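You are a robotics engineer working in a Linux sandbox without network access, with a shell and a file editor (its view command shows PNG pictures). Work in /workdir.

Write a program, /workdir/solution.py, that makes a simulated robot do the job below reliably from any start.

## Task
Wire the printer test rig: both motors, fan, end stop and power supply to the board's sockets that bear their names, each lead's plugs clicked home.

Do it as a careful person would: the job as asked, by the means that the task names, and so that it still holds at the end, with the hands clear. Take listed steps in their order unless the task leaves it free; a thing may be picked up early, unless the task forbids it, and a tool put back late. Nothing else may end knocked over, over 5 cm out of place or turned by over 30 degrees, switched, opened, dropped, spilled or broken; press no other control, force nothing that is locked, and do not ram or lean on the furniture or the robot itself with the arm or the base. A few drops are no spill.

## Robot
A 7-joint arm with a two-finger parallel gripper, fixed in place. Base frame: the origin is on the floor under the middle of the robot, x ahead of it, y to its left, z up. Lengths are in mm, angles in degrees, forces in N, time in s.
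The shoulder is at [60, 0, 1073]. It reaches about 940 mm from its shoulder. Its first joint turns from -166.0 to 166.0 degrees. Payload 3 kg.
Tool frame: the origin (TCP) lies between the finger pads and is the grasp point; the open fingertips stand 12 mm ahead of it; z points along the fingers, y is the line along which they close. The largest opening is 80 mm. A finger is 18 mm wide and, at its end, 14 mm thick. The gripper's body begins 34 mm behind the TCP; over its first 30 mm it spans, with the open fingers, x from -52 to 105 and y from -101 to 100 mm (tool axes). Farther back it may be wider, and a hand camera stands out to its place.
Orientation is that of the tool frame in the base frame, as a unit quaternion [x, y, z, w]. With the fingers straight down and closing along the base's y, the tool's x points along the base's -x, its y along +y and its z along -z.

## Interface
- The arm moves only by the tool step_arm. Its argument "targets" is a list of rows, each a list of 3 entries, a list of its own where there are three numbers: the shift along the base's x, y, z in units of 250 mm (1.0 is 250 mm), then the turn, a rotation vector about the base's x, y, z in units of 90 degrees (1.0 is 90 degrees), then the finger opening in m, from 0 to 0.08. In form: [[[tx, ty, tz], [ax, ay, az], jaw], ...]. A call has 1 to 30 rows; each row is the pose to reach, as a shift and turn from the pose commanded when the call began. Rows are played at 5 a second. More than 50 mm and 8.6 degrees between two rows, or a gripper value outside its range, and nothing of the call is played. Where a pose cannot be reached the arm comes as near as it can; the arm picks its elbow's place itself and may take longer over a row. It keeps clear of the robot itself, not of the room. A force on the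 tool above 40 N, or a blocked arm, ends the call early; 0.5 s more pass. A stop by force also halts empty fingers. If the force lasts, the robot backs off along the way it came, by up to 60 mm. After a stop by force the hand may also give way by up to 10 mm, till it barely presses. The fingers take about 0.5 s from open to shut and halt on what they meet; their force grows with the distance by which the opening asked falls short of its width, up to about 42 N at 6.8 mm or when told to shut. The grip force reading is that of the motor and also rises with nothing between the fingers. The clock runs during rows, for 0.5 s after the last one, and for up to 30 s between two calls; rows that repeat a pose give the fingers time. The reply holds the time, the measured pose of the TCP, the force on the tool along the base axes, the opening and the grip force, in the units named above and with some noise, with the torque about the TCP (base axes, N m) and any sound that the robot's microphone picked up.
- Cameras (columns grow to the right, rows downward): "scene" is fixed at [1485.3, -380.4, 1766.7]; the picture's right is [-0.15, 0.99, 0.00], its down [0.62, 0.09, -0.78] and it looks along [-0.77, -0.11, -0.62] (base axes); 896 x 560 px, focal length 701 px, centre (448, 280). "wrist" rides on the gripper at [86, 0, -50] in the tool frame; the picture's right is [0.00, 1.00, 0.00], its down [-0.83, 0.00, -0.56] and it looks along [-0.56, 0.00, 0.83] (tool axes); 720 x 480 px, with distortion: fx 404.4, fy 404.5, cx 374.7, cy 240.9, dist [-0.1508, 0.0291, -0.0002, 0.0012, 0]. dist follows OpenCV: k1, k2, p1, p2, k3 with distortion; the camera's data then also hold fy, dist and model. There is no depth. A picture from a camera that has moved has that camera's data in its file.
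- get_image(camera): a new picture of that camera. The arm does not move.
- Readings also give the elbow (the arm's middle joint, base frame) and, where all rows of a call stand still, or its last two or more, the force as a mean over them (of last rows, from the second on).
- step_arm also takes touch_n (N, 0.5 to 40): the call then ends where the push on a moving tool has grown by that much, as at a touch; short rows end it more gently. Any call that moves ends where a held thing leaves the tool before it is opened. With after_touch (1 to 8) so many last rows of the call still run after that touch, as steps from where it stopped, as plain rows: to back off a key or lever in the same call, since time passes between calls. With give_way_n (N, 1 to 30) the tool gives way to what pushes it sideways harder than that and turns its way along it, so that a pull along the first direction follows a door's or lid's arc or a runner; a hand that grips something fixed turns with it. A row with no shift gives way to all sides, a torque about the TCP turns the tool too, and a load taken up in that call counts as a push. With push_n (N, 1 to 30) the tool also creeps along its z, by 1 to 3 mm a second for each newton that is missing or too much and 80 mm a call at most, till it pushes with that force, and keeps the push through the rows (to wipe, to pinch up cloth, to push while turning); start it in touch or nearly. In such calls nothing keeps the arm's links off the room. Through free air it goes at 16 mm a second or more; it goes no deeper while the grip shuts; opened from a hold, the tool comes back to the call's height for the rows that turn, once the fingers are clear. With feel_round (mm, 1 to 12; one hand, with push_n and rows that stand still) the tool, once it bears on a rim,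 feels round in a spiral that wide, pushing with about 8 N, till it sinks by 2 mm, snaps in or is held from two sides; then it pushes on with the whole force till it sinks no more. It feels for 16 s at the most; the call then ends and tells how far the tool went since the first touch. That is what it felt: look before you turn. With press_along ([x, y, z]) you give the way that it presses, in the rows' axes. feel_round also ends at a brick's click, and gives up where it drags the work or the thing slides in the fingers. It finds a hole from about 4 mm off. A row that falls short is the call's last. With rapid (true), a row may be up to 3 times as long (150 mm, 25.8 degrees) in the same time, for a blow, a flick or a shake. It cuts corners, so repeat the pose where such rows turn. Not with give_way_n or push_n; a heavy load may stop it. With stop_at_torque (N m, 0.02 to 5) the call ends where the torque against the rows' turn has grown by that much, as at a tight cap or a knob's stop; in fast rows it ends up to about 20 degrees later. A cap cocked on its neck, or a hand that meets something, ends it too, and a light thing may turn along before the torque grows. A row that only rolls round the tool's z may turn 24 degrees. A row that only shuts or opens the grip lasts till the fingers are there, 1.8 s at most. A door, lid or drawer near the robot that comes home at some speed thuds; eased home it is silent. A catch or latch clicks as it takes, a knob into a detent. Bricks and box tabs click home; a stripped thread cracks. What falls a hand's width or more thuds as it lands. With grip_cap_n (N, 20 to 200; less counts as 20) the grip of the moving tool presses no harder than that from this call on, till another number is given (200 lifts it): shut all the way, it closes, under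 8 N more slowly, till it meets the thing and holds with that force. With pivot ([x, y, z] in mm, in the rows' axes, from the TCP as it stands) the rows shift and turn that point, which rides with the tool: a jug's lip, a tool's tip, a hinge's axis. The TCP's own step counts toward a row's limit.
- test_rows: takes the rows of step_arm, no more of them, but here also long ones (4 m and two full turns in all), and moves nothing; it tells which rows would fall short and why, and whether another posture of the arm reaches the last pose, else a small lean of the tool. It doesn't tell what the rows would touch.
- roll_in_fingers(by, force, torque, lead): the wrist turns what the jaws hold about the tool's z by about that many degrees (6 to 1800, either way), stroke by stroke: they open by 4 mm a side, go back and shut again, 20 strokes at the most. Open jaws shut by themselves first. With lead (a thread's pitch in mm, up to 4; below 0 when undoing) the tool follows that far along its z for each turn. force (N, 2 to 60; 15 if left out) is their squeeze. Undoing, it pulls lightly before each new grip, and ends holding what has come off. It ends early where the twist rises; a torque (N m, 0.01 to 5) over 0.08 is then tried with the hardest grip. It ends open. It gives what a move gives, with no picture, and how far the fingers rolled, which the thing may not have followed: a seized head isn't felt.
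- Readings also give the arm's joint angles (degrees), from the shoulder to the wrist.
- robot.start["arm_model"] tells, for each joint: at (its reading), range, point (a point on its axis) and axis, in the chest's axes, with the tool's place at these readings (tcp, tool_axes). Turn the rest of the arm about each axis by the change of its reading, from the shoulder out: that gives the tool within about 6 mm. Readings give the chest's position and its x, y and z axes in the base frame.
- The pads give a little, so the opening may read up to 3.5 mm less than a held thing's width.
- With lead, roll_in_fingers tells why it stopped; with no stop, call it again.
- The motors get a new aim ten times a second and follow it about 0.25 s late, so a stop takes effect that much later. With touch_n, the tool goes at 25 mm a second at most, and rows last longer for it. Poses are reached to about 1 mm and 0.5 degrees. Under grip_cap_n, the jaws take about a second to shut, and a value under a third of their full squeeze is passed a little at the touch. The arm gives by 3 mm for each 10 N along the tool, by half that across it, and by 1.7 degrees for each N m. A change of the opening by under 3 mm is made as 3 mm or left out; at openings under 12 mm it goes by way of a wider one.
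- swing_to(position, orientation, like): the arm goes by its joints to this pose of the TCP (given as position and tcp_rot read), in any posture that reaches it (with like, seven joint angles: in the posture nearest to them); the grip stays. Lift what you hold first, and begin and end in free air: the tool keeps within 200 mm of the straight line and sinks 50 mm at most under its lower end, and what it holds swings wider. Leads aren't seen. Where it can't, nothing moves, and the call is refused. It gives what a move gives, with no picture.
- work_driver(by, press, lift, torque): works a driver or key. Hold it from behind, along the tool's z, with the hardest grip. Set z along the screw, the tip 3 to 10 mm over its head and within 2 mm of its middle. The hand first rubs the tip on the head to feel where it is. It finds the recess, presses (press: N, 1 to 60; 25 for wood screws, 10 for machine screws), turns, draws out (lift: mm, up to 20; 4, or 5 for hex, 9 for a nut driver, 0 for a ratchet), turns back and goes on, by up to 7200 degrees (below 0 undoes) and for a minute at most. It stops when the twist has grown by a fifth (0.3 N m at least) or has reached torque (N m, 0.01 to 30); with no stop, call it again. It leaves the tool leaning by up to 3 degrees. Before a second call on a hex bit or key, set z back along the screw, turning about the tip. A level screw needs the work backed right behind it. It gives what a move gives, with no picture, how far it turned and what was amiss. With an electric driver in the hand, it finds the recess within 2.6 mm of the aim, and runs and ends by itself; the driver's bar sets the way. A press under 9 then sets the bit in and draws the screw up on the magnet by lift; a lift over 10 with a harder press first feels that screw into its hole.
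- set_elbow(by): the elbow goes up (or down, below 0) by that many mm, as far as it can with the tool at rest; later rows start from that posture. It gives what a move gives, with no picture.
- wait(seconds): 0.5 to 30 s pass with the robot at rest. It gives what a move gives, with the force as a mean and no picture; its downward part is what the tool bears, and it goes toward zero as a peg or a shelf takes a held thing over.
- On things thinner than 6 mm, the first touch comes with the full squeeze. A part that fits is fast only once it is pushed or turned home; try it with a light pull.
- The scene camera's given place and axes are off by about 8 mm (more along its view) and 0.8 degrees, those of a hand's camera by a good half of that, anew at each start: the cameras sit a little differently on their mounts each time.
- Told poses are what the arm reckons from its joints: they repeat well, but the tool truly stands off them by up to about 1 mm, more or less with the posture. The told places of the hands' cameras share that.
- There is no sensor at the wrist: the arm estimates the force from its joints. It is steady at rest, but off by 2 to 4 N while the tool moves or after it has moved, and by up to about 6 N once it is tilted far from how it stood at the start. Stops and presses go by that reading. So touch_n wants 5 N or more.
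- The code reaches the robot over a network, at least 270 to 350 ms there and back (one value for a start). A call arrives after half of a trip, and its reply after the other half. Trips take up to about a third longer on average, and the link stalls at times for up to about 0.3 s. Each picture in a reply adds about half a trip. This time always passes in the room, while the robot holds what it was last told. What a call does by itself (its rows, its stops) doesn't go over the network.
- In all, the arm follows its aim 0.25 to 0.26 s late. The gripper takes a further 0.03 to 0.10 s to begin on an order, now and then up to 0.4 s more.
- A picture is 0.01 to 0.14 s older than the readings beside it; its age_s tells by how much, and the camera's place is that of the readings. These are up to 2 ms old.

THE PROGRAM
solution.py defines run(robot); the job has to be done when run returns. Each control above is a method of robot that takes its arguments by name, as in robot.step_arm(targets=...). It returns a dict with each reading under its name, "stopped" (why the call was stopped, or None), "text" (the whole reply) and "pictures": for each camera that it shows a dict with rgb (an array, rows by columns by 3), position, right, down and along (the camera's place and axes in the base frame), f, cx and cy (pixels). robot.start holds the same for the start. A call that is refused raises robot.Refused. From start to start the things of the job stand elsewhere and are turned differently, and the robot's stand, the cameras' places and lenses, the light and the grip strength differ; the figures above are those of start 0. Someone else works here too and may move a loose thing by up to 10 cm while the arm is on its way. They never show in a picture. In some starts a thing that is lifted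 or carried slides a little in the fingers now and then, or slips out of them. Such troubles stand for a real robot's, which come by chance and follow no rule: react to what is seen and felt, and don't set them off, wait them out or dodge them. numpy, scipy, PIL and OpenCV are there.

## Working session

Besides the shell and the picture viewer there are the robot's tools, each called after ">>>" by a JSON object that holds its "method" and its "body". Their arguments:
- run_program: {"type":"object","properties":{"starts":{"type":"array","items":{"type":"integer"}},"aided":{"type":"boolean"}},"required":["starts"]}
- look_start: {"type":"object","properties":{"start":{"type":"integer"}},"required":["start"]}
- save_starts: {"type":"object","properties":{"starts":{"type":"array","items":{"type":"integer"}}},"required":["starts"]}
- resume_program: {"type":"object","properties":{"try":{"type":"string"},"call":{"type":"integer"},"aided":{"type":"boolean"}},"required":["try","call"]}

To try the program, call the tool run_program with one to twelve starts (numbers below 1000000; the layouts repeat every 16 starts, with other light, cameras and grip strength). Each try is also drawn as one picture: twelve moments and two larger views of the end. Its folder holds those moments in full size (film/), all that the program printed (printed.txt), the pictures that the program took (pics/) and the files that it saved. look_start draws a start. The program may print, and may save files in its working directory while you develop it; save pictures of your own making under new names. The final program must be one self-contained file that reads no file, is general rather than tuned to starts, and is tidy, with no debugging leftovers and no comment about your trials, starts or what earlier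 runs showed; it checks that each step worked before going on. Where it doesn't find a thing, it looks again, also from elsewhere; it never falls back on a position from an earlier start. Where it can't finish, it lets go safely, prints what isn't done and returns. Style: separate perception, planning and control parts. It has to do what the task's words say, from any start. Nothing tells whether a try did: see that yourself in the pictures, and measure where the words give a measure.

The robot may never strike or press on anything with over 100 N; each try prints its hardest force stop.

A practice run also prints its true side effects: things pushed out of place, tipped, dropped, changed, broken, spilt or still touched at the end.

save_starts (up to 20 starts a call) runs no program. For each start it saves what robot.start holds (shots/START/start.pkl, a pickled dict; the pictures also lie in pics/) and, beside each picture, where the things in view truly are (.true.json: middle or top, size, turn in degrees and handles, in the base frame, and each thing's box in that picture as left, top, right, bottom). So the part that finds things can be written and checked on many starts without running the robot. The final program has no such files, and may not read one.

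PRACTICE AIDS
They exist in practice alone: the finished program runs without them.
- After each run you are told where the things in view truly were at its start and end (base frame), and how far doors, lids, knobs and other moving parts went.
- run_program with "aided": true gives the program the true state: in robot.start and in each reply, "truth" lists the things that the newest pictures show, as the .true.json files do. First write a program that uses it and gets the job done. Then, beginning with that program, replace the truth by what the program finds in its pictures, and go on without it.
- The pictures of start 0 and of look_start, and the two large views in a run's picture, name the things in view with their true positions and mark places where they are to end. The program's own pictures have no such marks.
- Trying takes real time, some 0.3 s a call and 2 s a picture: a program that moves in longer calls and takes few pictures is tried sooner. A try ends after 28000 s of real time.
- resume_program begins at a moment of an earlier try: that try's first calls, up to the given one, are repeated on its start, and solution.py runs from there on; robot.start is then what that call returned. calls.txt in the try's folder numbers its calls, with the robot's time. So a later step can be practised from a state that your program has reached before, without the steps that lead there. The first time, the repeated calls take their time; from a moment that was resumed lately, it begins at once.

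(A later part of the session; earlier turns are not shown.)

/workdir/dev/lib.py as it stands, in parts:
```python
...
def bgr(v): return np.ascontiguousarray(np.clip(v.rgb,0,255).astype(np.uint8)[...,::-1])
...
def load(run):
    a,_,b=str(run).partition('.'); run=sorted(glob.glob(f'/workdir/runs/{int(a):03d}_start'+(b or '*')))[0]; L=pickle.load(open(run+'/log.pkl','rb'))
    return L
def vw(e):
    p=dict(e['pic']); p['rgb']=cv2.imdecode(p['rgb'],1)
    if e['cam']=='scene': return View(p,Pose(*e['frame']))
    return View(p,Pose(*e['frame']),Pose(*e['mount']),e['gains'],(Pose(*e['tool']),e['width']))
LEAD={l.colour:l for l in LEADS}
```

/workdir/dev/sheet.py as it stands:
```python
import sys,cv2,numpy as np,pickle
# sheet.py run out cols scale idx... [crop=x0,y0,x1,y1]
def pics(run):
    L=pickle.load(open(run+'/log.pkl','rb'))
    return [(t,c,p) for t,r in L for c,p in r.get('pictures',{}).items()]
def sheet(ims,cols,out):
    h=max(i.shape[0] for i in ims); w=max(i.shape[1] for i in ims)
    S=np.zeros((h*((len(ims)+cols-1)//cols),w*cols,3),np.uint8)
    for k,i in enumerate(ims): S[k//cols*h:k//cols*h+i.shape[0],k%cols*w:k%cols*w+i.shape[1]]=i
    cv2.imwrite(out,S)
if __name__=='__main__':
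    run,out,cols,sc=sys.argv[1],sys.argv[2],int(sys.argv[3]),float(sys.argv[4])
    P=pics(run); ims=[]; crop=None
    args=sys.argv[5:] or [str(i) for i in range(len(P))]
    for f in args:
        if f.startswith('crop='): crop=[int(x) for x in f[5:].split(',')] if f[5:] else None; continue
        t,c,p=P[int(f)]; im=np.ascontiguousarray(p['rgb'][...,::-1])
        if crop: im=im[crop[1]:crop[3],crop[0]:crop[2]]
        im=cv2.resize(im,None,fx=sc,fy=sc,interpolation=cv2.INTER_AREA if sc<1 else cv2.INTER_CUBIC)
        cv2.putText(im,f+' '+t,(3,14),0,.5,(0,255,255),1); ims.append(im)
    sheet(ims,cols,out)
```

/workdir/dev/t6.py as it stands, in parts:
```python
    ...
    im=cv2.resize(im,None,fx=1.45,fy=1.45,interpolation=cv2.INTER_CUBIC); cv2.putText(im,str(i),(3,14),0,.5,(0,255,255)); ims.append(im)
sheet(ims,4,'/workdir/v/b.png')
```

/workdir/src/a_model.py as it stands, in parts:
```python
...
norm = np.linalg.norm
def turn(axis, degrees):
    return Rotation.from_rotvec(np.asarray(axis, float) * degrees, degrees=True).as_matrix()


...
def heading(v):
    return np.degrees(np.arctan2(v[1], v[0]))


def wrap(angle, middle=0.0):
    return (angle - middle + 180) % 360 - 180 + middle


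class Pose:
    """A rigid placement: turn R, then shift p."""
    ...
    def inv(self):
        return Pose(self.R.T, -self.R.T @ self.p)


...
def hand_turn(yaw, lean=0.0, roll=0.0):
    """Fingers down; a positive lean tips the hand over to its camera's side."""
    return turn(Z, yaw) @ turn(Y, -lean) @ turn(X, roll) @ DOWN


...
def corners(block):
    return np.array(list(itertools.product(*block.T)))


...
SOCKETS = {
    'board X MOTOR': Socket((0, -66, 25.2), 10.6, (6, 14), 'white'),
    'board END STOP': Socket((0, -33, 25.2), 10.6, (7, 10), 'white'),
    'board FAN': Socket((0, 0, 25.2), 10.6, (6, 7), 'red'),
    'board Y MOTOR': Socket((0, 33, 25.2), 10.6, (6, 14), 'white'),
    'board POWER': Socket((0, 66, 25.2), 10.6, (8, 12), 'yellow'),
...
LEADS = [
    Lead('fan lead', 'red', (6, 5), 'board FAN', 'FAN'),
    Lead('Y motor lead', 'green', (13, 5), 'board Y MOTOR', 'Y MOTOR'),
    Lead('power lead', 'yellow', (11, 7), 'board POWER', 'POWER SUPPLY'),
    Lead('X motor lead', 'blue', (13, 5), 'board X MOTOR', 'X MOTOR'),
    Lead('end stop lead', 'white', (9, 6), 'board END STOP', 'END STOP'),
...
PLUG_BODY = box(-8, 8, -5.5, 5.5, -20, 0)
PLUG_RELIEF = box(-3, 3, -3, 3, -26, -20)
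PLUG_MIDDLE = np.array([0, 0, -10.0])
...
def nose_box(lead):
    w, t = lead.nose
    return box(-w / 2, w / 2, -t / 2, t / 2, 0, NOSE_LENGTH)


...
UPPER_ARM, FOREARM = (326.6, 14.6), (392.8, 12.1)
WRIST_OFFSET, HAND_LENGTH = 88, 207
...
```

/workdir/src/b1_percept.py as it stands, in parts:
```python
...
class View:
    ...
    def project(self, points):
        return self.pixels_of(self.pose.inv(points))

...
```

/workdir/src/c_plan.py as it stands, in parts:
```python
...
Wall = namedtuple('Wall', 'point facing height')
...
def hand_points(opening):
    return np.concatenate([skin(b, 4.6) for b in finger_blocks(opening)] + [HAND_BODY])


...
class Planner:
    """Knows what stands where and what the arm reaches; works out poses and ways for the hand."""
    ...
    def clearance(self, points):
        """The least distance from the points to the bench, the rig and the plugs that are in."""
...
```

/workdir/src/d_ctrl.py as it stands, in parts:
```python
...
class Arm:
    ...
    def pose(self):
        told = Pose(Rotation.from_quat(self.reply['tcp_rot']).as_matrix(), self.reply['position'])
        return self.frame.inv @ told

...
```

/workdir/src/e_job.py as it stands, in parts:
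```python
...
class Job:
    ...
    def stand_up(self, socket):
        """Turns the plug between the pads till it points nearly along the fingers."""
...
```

```bash
cd /workdir && cat runs/018_start7/printed.txt | cut -c1-250 | head -42; echo; cat runs/018_start4/printed.txt | cut -c1-200 | head -22;  awk '$1>=23 && $1<=40 || $1>=51 && $1<=65' runs/018_start4/calls.log | cut -c1-160
```

```text
[0|0] find_rig red 
   rig [613.3 -54.4 879.4] -0.14 mount [ 6.6 -0.9  5.2] [-0.37, -0.29, 0.34] [0.9599999785423279, 0.9900000095367432, 1.059999942779541]
>> nothing [-67.6 -64.2 171.8] [ 0.3 15.1 -0.1] F [-1.1 -1.5  0.6] 0.0 14.1 [ -6. -13.  -8. 141.   3.  38. -16.] {} 19
[11|19] pick red board FAN
   #7 plug [-33.  258.1   5.9] dir 175 dip -3 roll 1 sc 0.94 err [ 0.4  0.8 -0. ] 3
   #7 plug [-29.3 305.8   6.1] dir 176 dip -2 roll 4 sc 0.94 err [1.2 0.5 0.2] 2
   grasp [-4.6 -0.   0. ] [-30.1 257.9  13. ] open 28 w 16.0 cost 2.0 others 19
   grasp [-4.4 -0.   0. ] [-26.3 305.6  13. ] open 29 w 16.0 cost 2.1 others 47
   took w 15.3 f 18.2 off [-0.5 -0.3 -0.1]
   #9 held [2.8 1.3 6.2] 92 sc 0.78 w 15.3 exp [2.5 7.1] 91 true [2.5 0.4 5.6] (90, 0)
[24|39] stand_up red board FAN
   walls [(2.7, [27.0, 133.0, 50.0], 0), (4.9, [91.0, 42.0, 60.0], 0)]
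   #10 held [-4.4  0.8 10.6] 26 sc 0.71 w 15.6 exp [-0.3 10.1] 25 true [-3.3  0.   8.9] (26, 0)
>> stood [ 23.5 133.4  88.9] [ 0.  26.  -0.1] F [-0.4 -2.1 -0.5] 15.6 18.6 [  4.   7.   3. 136. -17.  11.  22.] {} 53
>> jaw0 [ 23.7 133.2  88.9] [ 0.  26.1 -0.1] F [-0.4 -2.2 -0.6] 15.6 18.5 [  4.   7.   3. 136. -17.  11.  22.] {} 56
>> later [ 23.7 133.2  88.9] [ 0.  26.1 -0.1] F [-0.4 -2.2 -0.6] 15.6 19.1 [  4.   7.   3. 136. -17.  11.  22.] {} 58
>> cap30 [ 23.7 133.2  88.9] [ 0.  26.1 -0.1] F [-0.4 -2.1 -0.6] 15.6 19.2 [  4.   7.   3. 136. -17.  11.  22.] {} 60
>> cap200 [ 23.7 133.2  88.9] [ 0.  26.1 -0.1] F [-0.4 -2.1 -0.7] 15.6 19.0 [  4.   7.   3. 136. -17.  11.  22.] {} 62
[33|62] insert red board FAN
   #11 held [-4.8  1.  10.5] 27 sc 0.75 w 15.6 exp [-4.4 10.6] 26 true [-3.2  0.6  9.1] (26, 0)
   mouth [0.9 0.3 0. ]
     [40] [-8.5 -0.6 48.4] F [1.5 0.1 4.4] w 15.6 18.6  
     [41] [-8.6 -0.8 45.9] F [-0.4 -0.5 11.8] w 15.6 18.7  
     [42] [-8.3 -0.5 42. ] F [ 0.9 -1.1 12.2] w 15.6 18.7  snap
>> in [-20.2  -0.5 154.4] [ 0.2 26.9 -0.2] F [ 0.2 -2.5 -0.3] 20.4 0.1 [ -5.  -8.  -1. 144.   7.  18. -12.] {'snap': 1} 87
     [47] [-20.1  -0.5 154.1] F [ 0.2 -2.3  0. ] w 20.4 0.1 SHORT 
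>> elbow [-20.1  -0.5 154.1] [ 0.2 26.9 -0.2] F [ 0.2 -2.3  0. ] 20.4 0.1 [ -5.  -8.  -1. 144.   8.  17. -12.] {'snap': 1} 88
[47|88] unplug red board FAN
   took w 15.6 f 18.9 off [ 0.2 -0.7  0.1]
     [52] [-4.   0.4 67.4] F [ 0.3 -0.5  0.2] w 16.2 20.7  pop
   #12 held [-1.9  1.1  9.2] 24 sc 0.75 w 16.2 exp [-0.8  8. ] 25 true [-0.8 -0.   7. ] (26, 0)
   #13 held [-1.6  1.2  9.4] 25 sc 0.76 w 16.2 exp [-1.9  9.2] 24 true [0.  0.7 6.7] (26, 0)
home [-5.4 -1.2 43. ]
     [57] [-2.4 -1.5 45.8] F [-1.  -0.8  9.1] w 15.6 18.4 stopped in row 3: it sank and bears again, or is held from two sides;  
>> felt [-2.4 -1.5 45.8] [-0.8 26.   1.2] F [-1.  -0.8  9.1] 15.6 18.4 [-10.   9.   7. 142.  21.   3. -24.] {'snap': 1, 'pop': 1} 114
e: 18.4 | joint angles: [-10.4, 9.0, 7.3, 142.1, 21.4, 3.3, -23.9] | elbow: [190.1, -12.8, 1372.1] | joints allow a turn about the tool's z of: [160.0, -250.0] | the tool went since the first touch: [0.3, -0.8, -2.5] | chest position: [0.2, 0.0, 1073
[58|115] insert red board FAN
   #14 held [-0.9  1.3  7.2] 26 sc 0.74 w 15.6 exp [-1.6  9.4] 25 true [-0.4  0.1  5.7] (29, 0)
   mouth [0.7 0.3 0. ]
     [65] [-2.9 -1.  47. ] F [ 0.4 -1.4  7.4] w 15.6 18.5  
     [66] [-2.9 -1.1 45.5] F [-1.2 -1.7 12.4] w 15.6 18.8  
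     [67] [-3.  -0.8 41.4] F [-2.1 -1.6 11.8] w 15.6 18.6  snap

[0|0] find_rig red 
   rig [513.9  -3.8 879.8] 0.07 mount [ -4.1   2.5 -10.8] [-0.07, 0.18, 0.32] [1.0099999904632568, 1.0, 0.9900000095367432]
>> nothing [-70.9 -49.6 171.2] [-0.1 15.2 -0. ] F [0.8 1.4 1.6] 0.0 24.4 [-12. -35.   4. 160.   7.  41. -13.] {} 18
[11|18] pick red board FAN
   #7 plug [ 23.9 213.5   6.1] dir 167 dip 0 roll 1 sc 0.93 err [1.  1.9 0.6] 1
   #7 plug [ 34.3 260.2   6.3] dir 167 dip 0 roll 4 sc 0.92 err [0.3 1.6 0.8] 0
   grasp [-32.5  -0.    0. ] [ 26.8 212.9  13. ] open 35 w 16.0 cost 4.4 others 41
   grasp [-12.7  -0.    0. ] [ 37.2 259.5  13. ] open 29 w 16.0 cost 1.7 others 163
   took w 15.4 f 17.7 off [-0.3 -0.1 -0.1]
   #9 held [1.7 1.6 7.4] 98 sc 0.68 w 15.4 exp [2.6 6.8] 90 true [0.8 0.  5.8] (90, 1)
[24|36] stand_up red board FAN
   walls [(4.4, [27.0, 133.0, 50.0], 0), (5.7, [91.0, 42.0, 60.0], 0)]
   #10 held [-5.6  0.9  9.4] 14 sc 0.65 w 15.4 exp [-2.  11.3] 25 true [-6.1 -1.1  8.7] (31, 0)
>> stood [ 22.1 132.7  89.2] [ 0.3 25.8  0. ] F [ 0.4  0.4 -0.4] 15.4 18.6 [-90.  24. 102. 146. -70.  28.  68.] {} 49
>> jaw0 [ 22.1 132.5  89.1] [ 0.3 25.8  0. ] F [ 0.4 -0.  -0.3] 15.4 31.0 [-90.  24. 102. 146. -70.  28.  68.] {} 51
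>> later [ 22.1 132.5  89.1] [ 0.3 25.8  0. ] F [ 0.4  0.  -0.3] 15.4 31.5 [-90.  24. 102. 146. -70.  28.  68.] {} 53
>> cap30 [ 22.1 132.5  89.1] [ 0.3 25.8  0. ] F [ 0.5  0.  -0.3] 15.4 30.9 [-90.  24. 102. 146. -70.  28.  68.] {} 55
>> cap200 [ 22.1 132.5  89.1] [ 0.3 25.8  0. ] F [ 0.5  0.  -0.4] 15.4 31.5 [-90.  24. 102. 146. -70.  28.  68.] {} 57
[33|57] insert red board FAN
   #11 held [-7.   1.  10.1] 16 sc 0.64 w 15.4 exp [-5.6  9.4] 14 true [-5.4 -0.3  8.5] (21, 0)
   mouth [0.5 0.2 0. ]
     [40] [-9.9 -0.6 49. ] F [-0.9  0.5  9.5] w 15.4 31.2  
23 pick red board FAN 36.0 2  [ 26.5 213.   43.3] [-32.5  -0.2  -0.1] F [ 0.6  0.8 -0.6] 15.4 17.6 [ -7.  10.  30. 132.  -7.  40.  61.] | 
25 stand_up red board FAN 41.9 11  [ 42.5 132.4  79.5] [-0.2 41.9  0.1] F [ 0.5  1.8 -1.6] 15.4 17.2 [ -50.    2.   58.  140. -114.    7.  119.] | 
26 stand_up red board FAN 43.5 4 8 [ 42.2 132.5  59.2] [-0.3 41.9 -0. ] F [ 1.2 -0.2  1.3] 15.4 17.7 [ -62.    9.   71.  141. -118.   14.  119.] | 
27 stand_up red board FAN 47.5 16  [ 18.3 132.2  69.2] [ 0.3 25.9  0. ] F [4.7 0.3 0.1] 15.6 18.8 [-87.  21.  96. 147. -73.  24.  71.] | 
28 stand_up red board FAN 48.9 3  [ 22.1 132.7  89.2] [ 0.3 25.8  0. ] F [ 0.4  0.4 -0.4] 15.4 18.6 [-90.  24. 102. 146. -70.  28.  68.] | 
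30 None 51.4 1  [ 22.1 132.5  89.1] [ 0.3 25.8  0. ] F [ 0.4 -0.  -0.3] 15.4 31.0 [-90.  24. 102. 146. -70.  28.  68.] | 
31 None 53.3 5  [ 22.1 132.5  89.1] [ 0.3 25.8  0. ] F [ 0.4  0.  -0.3] 15.4 31.5 [-90.  24. 102. 146. -70.  28.  68.] | 
32 None 55.1 5  [ 22.1 132.5  89.1] [ 0.3 25.8  0. ] F [ 0.5  0.  -0.3] 15.4 30.9 [-90.  24. 102. 146. -70.  28.  68.] | 
33 None 56.9 5  [ 22.1 132.5  89.1] [ 0.3 25.8  0. ] F [ 0.5  0.  -0.4] 15.4 31.5 [-90.  24. 102. 146. -70.  28.  68.] | 
34 insert red board FAN 58.0 1  [ 22.1 132.5  89.1] [ 0.3 25.8  0. ] F [ 0.5 -0.  -0.4] 15.4 30.5 [-90.  24. 102. 146. -70.  28.  68.] | 
35 insert red board FAN 62.1 16  [ 54.6 112.5 305. ] [-0.3 13.7 -0.1] F [ 0.4  1.  -0.4] 15.4 31.0 [-92.  38. 121. 120. -41.  72.  42.] | 
36 insert red board FAN 66.4 17  [-8.3 -1.  63.4] [-0.3 13.8 -0.1] F [0.2 0.1 0.8] 15.4 30.9 [-105.   43.   99.  150.  -68.   44.   46.] | 
37 insert red board FAN 67.5 1  [-8.1 -0.9 63. ] [-0.3 13.7 -0.1] F [ 0.7 -0.3  0.2] 15.4 30.9 [-105.   43.   99.  150.  -68.   44.   46.] | 
39 insert red board FAN 70.3 3  [-9.9 -0.6 52.4] [-0.1 16.1  0.1] F [0.4 1.  0.4] 15.4 30.9 [-105.   42.   97.  151.  -72.   40.   48.] | 
40 insert red board FAN 72.4 6  [-9.9 -0.6 49. ] [-0.2 16.2  0.3] F [-0.9  0.5  9.5] 15.4 31.2 [-104.   42.   96.  151.  -73.   40.   49.] | 
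51 insert red board FAN 89.8 1  [-6.8 -0.6 41.5] [-0.1 16.2  0.2] F [0.3 1.7 1. ] 15.4 30.9 [-103.   41.   94.  151.  -74.   38.   49.] | 
52 insert red board FAN 91.2 2  [-6.8 -0.6 41.5] [-0.1 16.2  0.2] F [0.5 1.6 0.7] 20.2 0.0 [-103.   41.   94.  151.  -74.   38.   49.] | 
53 insert red board FAN 92.6 3  [-14.2  -0.9  65.8] [-0.1 16.2  0.2] F [-0.3  1.1 -0.7] 20.2 0.1 [-108.   43.  101.  152.  -70.   42.   47.] | 
54 insert red board FAN 94.1 3  [-14.7  -0.6 155.4] [-0.1 16.2  0.2] F [-0.1  1.8 -1.2] 20.2 0.0 [-115.   50.  117.  149.  -59.   56.   40.] | 
55 None 96.0 ('set_elbow', np.int64(0))  [-13.7  -0.8 155.3] [-0.2 16.2  0.3] F [-0.7  1.1 -0.1] 20.2 0.0 [-152.   26.  150.  153.  -21.   36.   15.] | out of r
56 unplug red board FAN 98.3 7  [-17.9  -0.4  69. ] [ 0.1 25.1 -0.6] F [ 0.6  1.4 -0.2] 20.2 0.0 [-143.   15.  132.  160.  -51.    8.   37.] | 
57 unplug red board FAN 100.5 7 8 [-4.5 -1.1 42.2] [ 0.  25.  -0.5] F [-0.1  0.8  1.1] 20.2 0.0 [-134.    6.  123.  158.  -48.    0.   36.] | 
58 unplug red board FAN 102.4 3  [-4.5 -0.8 42.3] [ 0.2 25.1 -0.6] F [-0.4  0.8  1.4] 15.4 18.4 [-134.    6.  123.  158.  -48.    0.   37.] | 
59 unplug red board FAN 103.4 1  [-4.5 -0.8 42.3] [ 0.2 25.1 -0.6] F [-0.5  0.8  1.3] 15.4 18.9 [-134.    6.  123.  158.  -48.    0.   37.] | 
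60 unplug red board FAN 105.3 5  [-4.4 -0.6 67.1] [ 0.2 25.1 -0.6] F [-0.4  0.8 -1.1] 15.4 19.4 [-135.   13.  125.  158.  -51.    8.   37.] | heard: pop
62 None 107.7 1  [-5.9 -1.6 61.5] [ 0.2 27.1 -0.8] F [ 0.8  1.3 -0.2] 15.4 19.1 [-140.   10.  128.  158.  -57.    3.   43.] | 
64 None 110.5 3  [-4.6 -0.6 50.2] [ 0.5 30.8 -1.1] F [-0.5  1.  -0.8] 15.4 19.0 [-150.    2.  135.  150.  -96.   -6.   82.] | 
65 None 128.1 3  [-10.9   0.5  42.6] [ 0.1 31.6 -1.5] F [-0.5  1.1  7.9] 15.4 19.0 [-164.   -1.  152.  144. -128.   -6.  118.] | out of reach, approached as far
```

```bash
cd /workdir && cat > dev/t7.py <<'E'
from lib import *
def posture(self, pose):
    along = pose.R[:, 2]
    flange = pose.p - HAND_LENGTH * along - self.shoulder
    (a, bend_a), (b, bend_b), forearm = UPPER_ARM, FOREARM, flange
    for _ in range(4):
        outward = forearm - along * (forearm @ along)
        outward /= norm(outward)
        wrist = flange - WRIST_OFFSET * outward
        stretch, azimuth = norm(wrist), heading(wrist)
        d = np.clip(stretch, 100, 719)
        slope = np.arcsin(wrist[2] / stretch) - np.arccos((d * d + b * b - a * a) / (2 * d * b)) - np.radians(bend_b)
        c, s = wrist[:2] / norm(wrist[:2])
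        forearm = np.array([c * np.cos(slope), s * np.cos(slope), np.sin(slope)])
    side = np.array([-s, c, 0]); under = np.cross(side, forearm)
    q6 = np.degrees(np.arccos(forearm @ along))
    q5 = np.degrees(np.arctan2(along @ side, along @ under))
    q7 = wrap(np.degrees(np.arctan2(outward @ pose.R[:, 1], -outward @ pose.R[:, 0])), -45)
    return np.array([azimuth, q5, q6, q7, stretch])
if __name__=='__main__':
    pl=Planner(np.array([60-613.3,54.3,1073-879.6]))
    for i,l in enumerate(open('/workdir/runs/017_start7/calls.log')):
        v=re.findall(r'\[([-\d. e]+)\]',l.split('|')[0].split(')')[-1])
        if i%14 or i<12: continue
        p,a,_,q=[np.array(x.split(),float) for x in v]
        print(p,a,q,np.round(posture(pl,Pose(hand_turn(*a),p))))
E
python3 dev/t7.py
```

```text
[ 44.5 132.8  80. ] [ 0.3 36.  -0.3] [ 30.  13. -26. 136. -26.  -4.  33.] [   3.   -6.   15. -219.  540.]
[-8.8 -0.9 42.9] [-0.1 26.9  0.1] [-15.   9.  11. 144.  16.   0. -20.] [  4. -10.  11. -90. 454.]
[-28.1  24.6 178. ] [40.1 -0.2  0.1] [-20.  -3.  17. 124.   1.  59. -44.] [ -3.  -0.  59. -43. 479.]
[  59.5 -104.7   45.9] [ 0.  14.7  0.3] [-24.  20.   9. 120.   2.  26. -18.] [-15.   9.  27. -22. 499.]
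[ 45.2 132.9  60.5] [-0.1 35.9  0.2] [ 30.  16. -26. 136. -26.  -7.  33.] [   4.  -10.   15. -204.  550.]
[-7.  32.1 42.6] [ 0.  26.5  0.2] [ -8.   9.   6. 144.   6.   0.  -7.] [  8. -23.   9. -70. 432.]
[108.  -37.6  90.8] [-0.1 35.9 -0.1] [-21.  19.  14. 124.  10.   2. -18.] [ -0.   0.  12. -86. 539.]
[ 71.4 -38.7 195.2] [-0.1 16.6  0.2] [-16.   7.   7. 115.   3.  42. -10.] [ -9.   4.  42. -11. 519.]
[  74.5 -282.6   43. ] [11.8  0.   0.1] [-24.  38.  -5.  86.   4.  57. -42.] [-28.   0.  57. -40. 627.]
[-9.9 65.4 46.9] [ 0.1 28.   0. ] [  4.   8.  -3. 146.  -4.  -2.   5.] [  -5.    7.   18. -218.  514.]
[ 44.4 205.7  50. ] [-61.4 -19.8   0.1] [  7.  25.   3. 106.  21.  58.  59.] [ 10.  22.  58.  58. 556.]
[-17.4 285.  177.2] [-0.   0.  -0.1] [ 33.   7. -10. 112.   1.  61.  23.] [ 23.  -0.  61.  23. 531.]
[  25.1 -128.6   55.9] [-0.3 36.   0. ] [-62.  21.  44. 136.   2.  -5. -26.] [ -13.   35.   13. -131.  521.]
[  29.6 -236.6   23.7] [ -0.  -29.9   0.1] [-26.  47.   4.  70. -14.  91. -19.] [-23. -11.  91. -20. 670.]
[  24.9 -128.6   53.6] [-2.5 20.6  4.9] [-24.  15.   7. 127.  24.  21. -37.] [-17.  27.  22. -41. 466.]
[ -3.6 -66.9  45.6] [-0.2 12.5 -0.3] [-21.  11.   9. 133.   2.  24. -14.] [-12.   6.  24. -17. 435.]
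[100.7  41.6  97.8] [ 0.1 36.1  0. ] [ -3.  16.   2. 128.   3.   0.  -4.] [  8. -30.   9. -66. 510.]
[ 77.   41.5 195.2] [ 0.2  7.6 -0.2] [ -1.  10.  -0. 107.   0.  55.  -1.] [ -1.  -0.  55.  -1. 552.]
[ -11.8 -350.6   43.3] [-15.6  -0.    0. ] [-23.  32. -16.  97.  11.  53. -27.] [-37.   0.  52. -21. 591.]
[  30.  -235.3   23.4] [ -0.  -30.    0.1] [-24.  47.   2.  70. -12.  91. -20.] [-23. -11.  91. -20. 670.]
[  24.2 -128.7   52.8] [-0.  36.1 -0. ] [-62.  21.  43. 136.   3.  -6. -28.] [ -13.   37.   13. -133.  521.]
[  42.1 -235.9  135.1] [ -1.  -26.5  -2. ] [-19.  42.  -6.  64.  -8.  99. -23.] [-22. -11.  99. -21. 684.]
[ -19.6 -479.7  166.2] [-0.   0.1  0.1] [-39.  43. -11.  60.   8.  78. -48.] [-45.   0.  78. -45. 691.]
[  21.7 -234.7   50.7] [ 0.2 19.7  0. ] [-67.  26.  39. 119. -14.  24. -21.] [-27.  21.  25. -46. 502.]
[   0.5 -127.7   65.3] [ 0.  26.1 -0.3] [-64.  14.  44. 137.  -2.   9. -21.] [-15.  30.  12. -55. 433.]
[ -6.7 -34.   58. ] [-0.1 10.9  0.4] [-19.   8.  10. 134.   2.  28. -11.] [ -9.   5.  28. -13. 432.]
[ -7.4 -34.1  52.6] [-0.2 11.9  0. ] [-19.   8.   9. 135.   1.  25. -10.] [ -9.   4.  25. -13. 427.]
[-13.3 -34.6  46.8] [-0.2 11.1  0.2] [-22.   9.  12. 135.   0.  25. -10.] [ -9.   5.  26. -13. 424.]
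[ -29.7 -310.8  166.5] [ 0.2 -0.   0.2] [-29.  17.  -6. 100.   2.  63. -36.] [-35.   0.  64. -35. 579.]
[   2.2 -128.2   65.3] [-0.4 22.   1.2] [-28.  10.  10. 133.  20.  17. -36.] [-17.  24.  18. -41. 438.]
[ -5.5 -33.6  52.1] [-0.5 14.1 -0. ] [-19.   8.  10. 136.   2.  22. -11.] [ -9.   6.  22. -14. 422.]
[ -4.4 -33.7  59.1] [-0.6 13.9  0.2] [-19.   8.  10. 135.   3.  23. -11.] [ -9.   6.  24. -14. 424.]
[-13.  -33.5  40.7] [-0.4 14.5 -0.2] [-19.   9.   9. 138.   2.  19. -11.] [ -9.   6.  19. -14. 412.]
[ -29.5 -160.4  166.1] [-0.   0.1 -0.2] [-20.   4.  -2. 117.   0.  58. -22.] [-22.  -0.  59. -22. 510.]
[ -9.1 -34.   67.1] [-0.2 19.3  0.2] [-20.   6.  11. 139.   7.  16. -16.] [ -9.  10.  17. -19. 404.]
[ -4.8 -33.3  50.4] [ 0.  15.9 -0.4] [-19.   9.   9. 137.   2.  19. -12.] [ -9.   6.  19. -15. 416.]
[ -4.  -33.4  52.3] [-0.1 15.3 -0.2] [-18.   8.   9. 136.   2.  20. -12.] [ -9.   6.  20. -14. 419.]
[-12.8 -33.8  58.8] [-0.1 15.3 -0.2] [-18.   6.   9. 138.   4.  21. -12.] [ -9.   6.  21. -15. 411.]
```

```bash
cd /workdir && cat > dev/t8.py <<'E'
from lib import *
from t7 import posture
O={0:(494,-361,-44),4:(514,-4,0),5:(518,-110,0),12:(561,96,0),8:(561,-112,0),7:(619,-68,0),10:(654,97,0),14:(710,93,0)}
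held=Pose(turn(Y,90)@turn(Z,90),np.array([3.4,0,7.3])-turn(Y,90)@PLUG_MIDDLE)
pl=Planner(np.zeros(3)); hand=hand_points(16)
def walls():
    for name,s in SOCKETS.items():
        for f,half in ((0,8),(90,9.5),(-90,9.5),(180,8)): yield name,Wall(s.top+turn(Z,f)@X*half,f,s.height)
    for x in (10,56,111):
        yield 'psu',Wall(np.array([x,164,41.]),90,30); yield 'psu',Wall(np.array([x,102,41.]),-90,30)
    yield 'psu',Wall(np.array([123,107,41.]),0,30)
order=[n for l in LEADS for n in (l.board,l.device)]
for name,w in walls():
    for lean in (36,31):
        poses,_=pl.stand_up(LEADS[1],held,w,lean,7)
        room=[]
        for k in range(10):
            pl.plugged=set(order[:k])
            room.append(-9 if name in pl.plugged else min(pl.clearance(p(hand)) for p in poses[::2]+[poses[0]+Z*15]))
        if max(room)<0.5: continue
        out=[]
        for s,(x,y,yaw) in O.items():
            pl.shoulder=Pose(turn(Z,yaw),[x,y,880]).inv([60,0,1073])
            q=np.array([posture(pl,p) for p in (poses[0],poses[-1])])
            out.append(f'{q[np.argmax(abs(q[:,1])),1]:4.0f}/{q[:,2].min():2.0f}/{q[np.argmax(abs(q[:,3]+45)),3]:4.0f}/{q[:,4].max():3.0f}')
        print(f'{name:14s}{w.point[0]:4.0f}{w.facing:4d} {lean}',''.join('+' if r>0.8 else '.' for r in room),' '.join(out))
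        if min(room[:9])>0.8: break
E
python3 dev/t8.py
```

```text
board FAN       -8 180 36 +.........    2/79/-177/593   -0/70/-180/484   -7/70/-189/498    5/73/-173/538   -6/73/-188/540   -3/78/-185/591    5/82/-173/629    4/90/-174/684
board FAN       -8 180 31 +.........    2/79/-177/577   -0/70/-180/468   -6/70/-189/482    5/73/-173/522   -6/73/-188/524   -3/78/-185/575    4/82/-173/613    4/90/-174/667
END STOP         7   0 36 ++++++++++   20/ 8/-166/541   61/10/-165/442   73/14/-131/444   19/ 7/-179/479   64/14/-129/481   41/12/-136/532    5/ 6/-173/570    6/10/-161/622
END STOP        -1  90 36 ++++++++++   40/56/-131/516   38/54/-140/435   32/61/-143/492   45/50/-133/445   32/63/-140/528   35/63/-135/553   43/54/-127/531   41/59/-123/584
END STOP        -9 180 31 +++++++...   -4/79/-186/580   -8/70/-190/482  -13/71/-198/519   -2/73/-182/514  -12/75/-198/559   -9/80/-194/599   -1/82/-182/606   -1/89/-182/662
FAN             63  90 36 ++........   40/58/-126/568   40/55/-135/482   34/62/-138/531   45/51/-128/500   34/64/-135/568   35/65/-130/599   42/58/-121/587   39/64/-116/640
FAN             63  90 31 ++........   36/58/-123/563   36/55/-132/475   31/62/-136/523   40/51/-124/495   31/64/-133/560   32/65/-128/592   37/58/-118/583   35/64/-114/637
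Y MOTOR         91   0 36 ++++......    2/14/-194/625    7/ 8/-168/519   27/12/-136/510  -10/10/-207/558   23/14/-123/536   14/13/-103/565    8/10/  72/560  -10/ 8/  22/571
Y MOTOR         91   0 31 ++++......   -1/ 6/   2/490  -10/ 8/-111/490   25/11/ -93/471  -10/10/  73/483   23/11/ -71/485   18/ 9/ -23/506  -11/10/  18/526   -7/15/  11/580
Y MOTOR         83  90 36 ++++......   41/60/-119/576   41/56/-128/483   36/62/-132/521   45/53/-120/513   36/65/-130/559   37/66/-124/596   42/60/-114/600   39/66/-109/653
X MOTOR         91   0 36 ++++++++..  -11/14/ 103/568   -6/ 7/-191/519   11/ 9/-160/521  -22/13/ 127/539   12/11/-148/555   -8/14/-128/595  -18/11/  72/561  -24/12/  38/586
X MOTOR         91   0 31 ++++++++..  -14/ 9/  33/504   11/ 7/ 112/492   10/ 9/-104/484  -22/10/  72/485   12/10/ -75/486    4/ 6/  -6/489  -22/13/  34/542  -16/18/  24/592
POWER SUPPLY    27   0 36 ++++++....  -29/13/ 122/537  -40/10/-203/459   26/ 8/-182/460  -53/13/ 117/484   13/ 6/-184/502  -11/ 9/-202/554  -42/13/  94/541  -39/14/  71/568
POWER SUPPLY    27   0 31 ++++++....  -29/11/  77/494  -20/10/ 131/452   26/ 8/-192/479  -44/13/  89/463   13/ 6/-200/518  -11/ 9/  92/502  -37/14/  62/520  -31/17/  47/561
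POWER SUPPLY    19  90 36 +++.......   50/47/-114/516   54/43/-122/409   47/49/-128/414   55/41/-113/471   46/51/-126/455   46/51/-121/506   49/47/-108/555   46/52/-105/604
POWER SUPPLY    19  90 31 ++++++....   44/46/-108/516   48/43/-116/408   43/49/-124/410   48/40/-107/472   41/51/-122/451   41/51/-116/504   43/47/-102/556   39/52/ -99/606
POWER SUPPLY    19 -90 36 ++++++....  -35/65/ 131/566  -37/58/-224/453  -44/52/ 131/422  -32/66/ 133/540  -43/53/ 128/462  -40/58/ 127/526  -32/71/ 131/617  -33/76/ 126/663
POWER SUPPLY    19 -90 31 ++++++....  -31/65/ 129/561  -34/58/ 133/446  -40/52/ 127/417  -29/66/-225/532  -39/53/ 125/457  -36/58/ 124/521  -29/71/ 129/611  -29/76/ 124/658
POWER SUPPLY    11 180 36 ++++++....    8/85/-168/635    8/75/-170/520    1/75/-178/511   12/80/-163/592    1/78/-178/553    3/83/-175/613   11/91/-163/679   10/106/-163/731
POWER SUPPLY    11 180 31 ++++++....    8/85/-167/620    7/75/-170/505    1/75/-178/495   11/80/-163/577    1/78/-178/537    3/83/-175/597    9/91/-164/664    9/106/-163/716
psu             10  90 36 +++.......   52/44/-114/511   57/40/-122/404   50/46/-128/403   58/38/-114/470   48/48/-127/444   48/49/-121/497   51/45/-108/551   47/50/-104/600
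psu             10  90 31 +++++.....   45/44/-108/511   51/40/-116/403   45/46/-124/399   50/38/-107/471   43/48/-122/440   43/49/-116/495   44/44/-102/553   40/49/ -99/602
psu             10 -90 36 +++++.....  -36/62/ 132/549  -39/55/-223/435  -46/49/ 131/409  -33/63/ 133/520  -46/50/ 129/449  -42/55/ 128/511  -34/68/ 131/599  -33/73/ 127/645
psu             10 -90 31 +++++.....  -33/62/ 129/543  -36/55/ 133/429  -42/49/ 127/404  -30/63/-224/513  -41/50/ 125/444  -38/55/ 124/506  -30/68/ 129/593  -30/73/ 125/640
psu             56  90 36 ++++++....   49/48/-111/553   54/42/-120/446   48/48/-126/447   54/41/-111/510   47/50/-124/487   46/52/-118/540   48/49/-105/592   44/55/-101/642
psu             56  90 31 ++++++....   43/47/-106/554   48/42/-115/445   43/48/-122/443   47/41/-105/511   42/50/-120/484   41/52/-114/538   41/48/ -99/594   38/54/ -96/644
psu             56 -90 36 ++++++....  -36/65/ 128/590  -39/57/ 134/476  -45/51/ 129/452  -34/65/ 135/559  -44/52/ 126/492  -41/58/ 125/554  -33/72/ 127/638  -33/78/ 122/686
psu             56 -90 31 ++++++....  -32/65/ 126/584  -36/57/ 131/470  -41/51/ 125/447  -30/65/ 133/552  -40/52/ 122/488  -36/58/ 121/550  -30/72/ 126/633  -29/78/ 121/681
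psu            111 -90 36 ++++++....  -35/70/ 124/639  -39/59/ 131/525  -44/53/ 126/504  -34/69/ 131/605  -43/56/ 123/543  -39/62/ 121/605  -33/79/ 122/686  -33/91/ 114/734
psu            111 -90 31 ++++++....  -31/70/ 122/634  -35/59/ 128/520  -40/53/ 122/499  -30/69/ 129/599  -38/56/ 119/540  -35/62/ 118/602  -29/79/ 121/682  -29/91/ 113/731
```

```bash
cd /workdir && cat > dev/t9.py <<'E'
from lib import *
L=load(sys.argv[1]); ims=[]
for i in map(int,sys.argv[2:]):
    e=L[i]; v=vw(e); k=2.6; x0,y0=310,215
    im=cv2.resize((255*(bgr(v)[y0:480,x0:440]/255.)**0.7).astype(np.uint8),None,fx=k,fy=k,interpolation=cv2.INTER_CUBIC)
    c,ex,p,d,s=e['held']; P=Pose(*e['tool'])@Pose(*p)
    for b in (PLUG_BODY,nose_box(LEAD[c]),PLUG_RELIEF):
        for q in (v.project(P(corners(b)))-[x0,y0]+.5)*k-.5: cv2.circle(im,tuple(np.int32(q*16)),24,(255,255,0),-1,cv2.LINE_AA,4)
    cv2.putText(im,str(i),(3,14),0,.5,(0,255,255)); ims.append(im)
sheet(ims,len(ims),'/workdir/v/b.png')
E
python3 dev/t9.py 17.7 120 127 134 71
```

```text
(no output)
```

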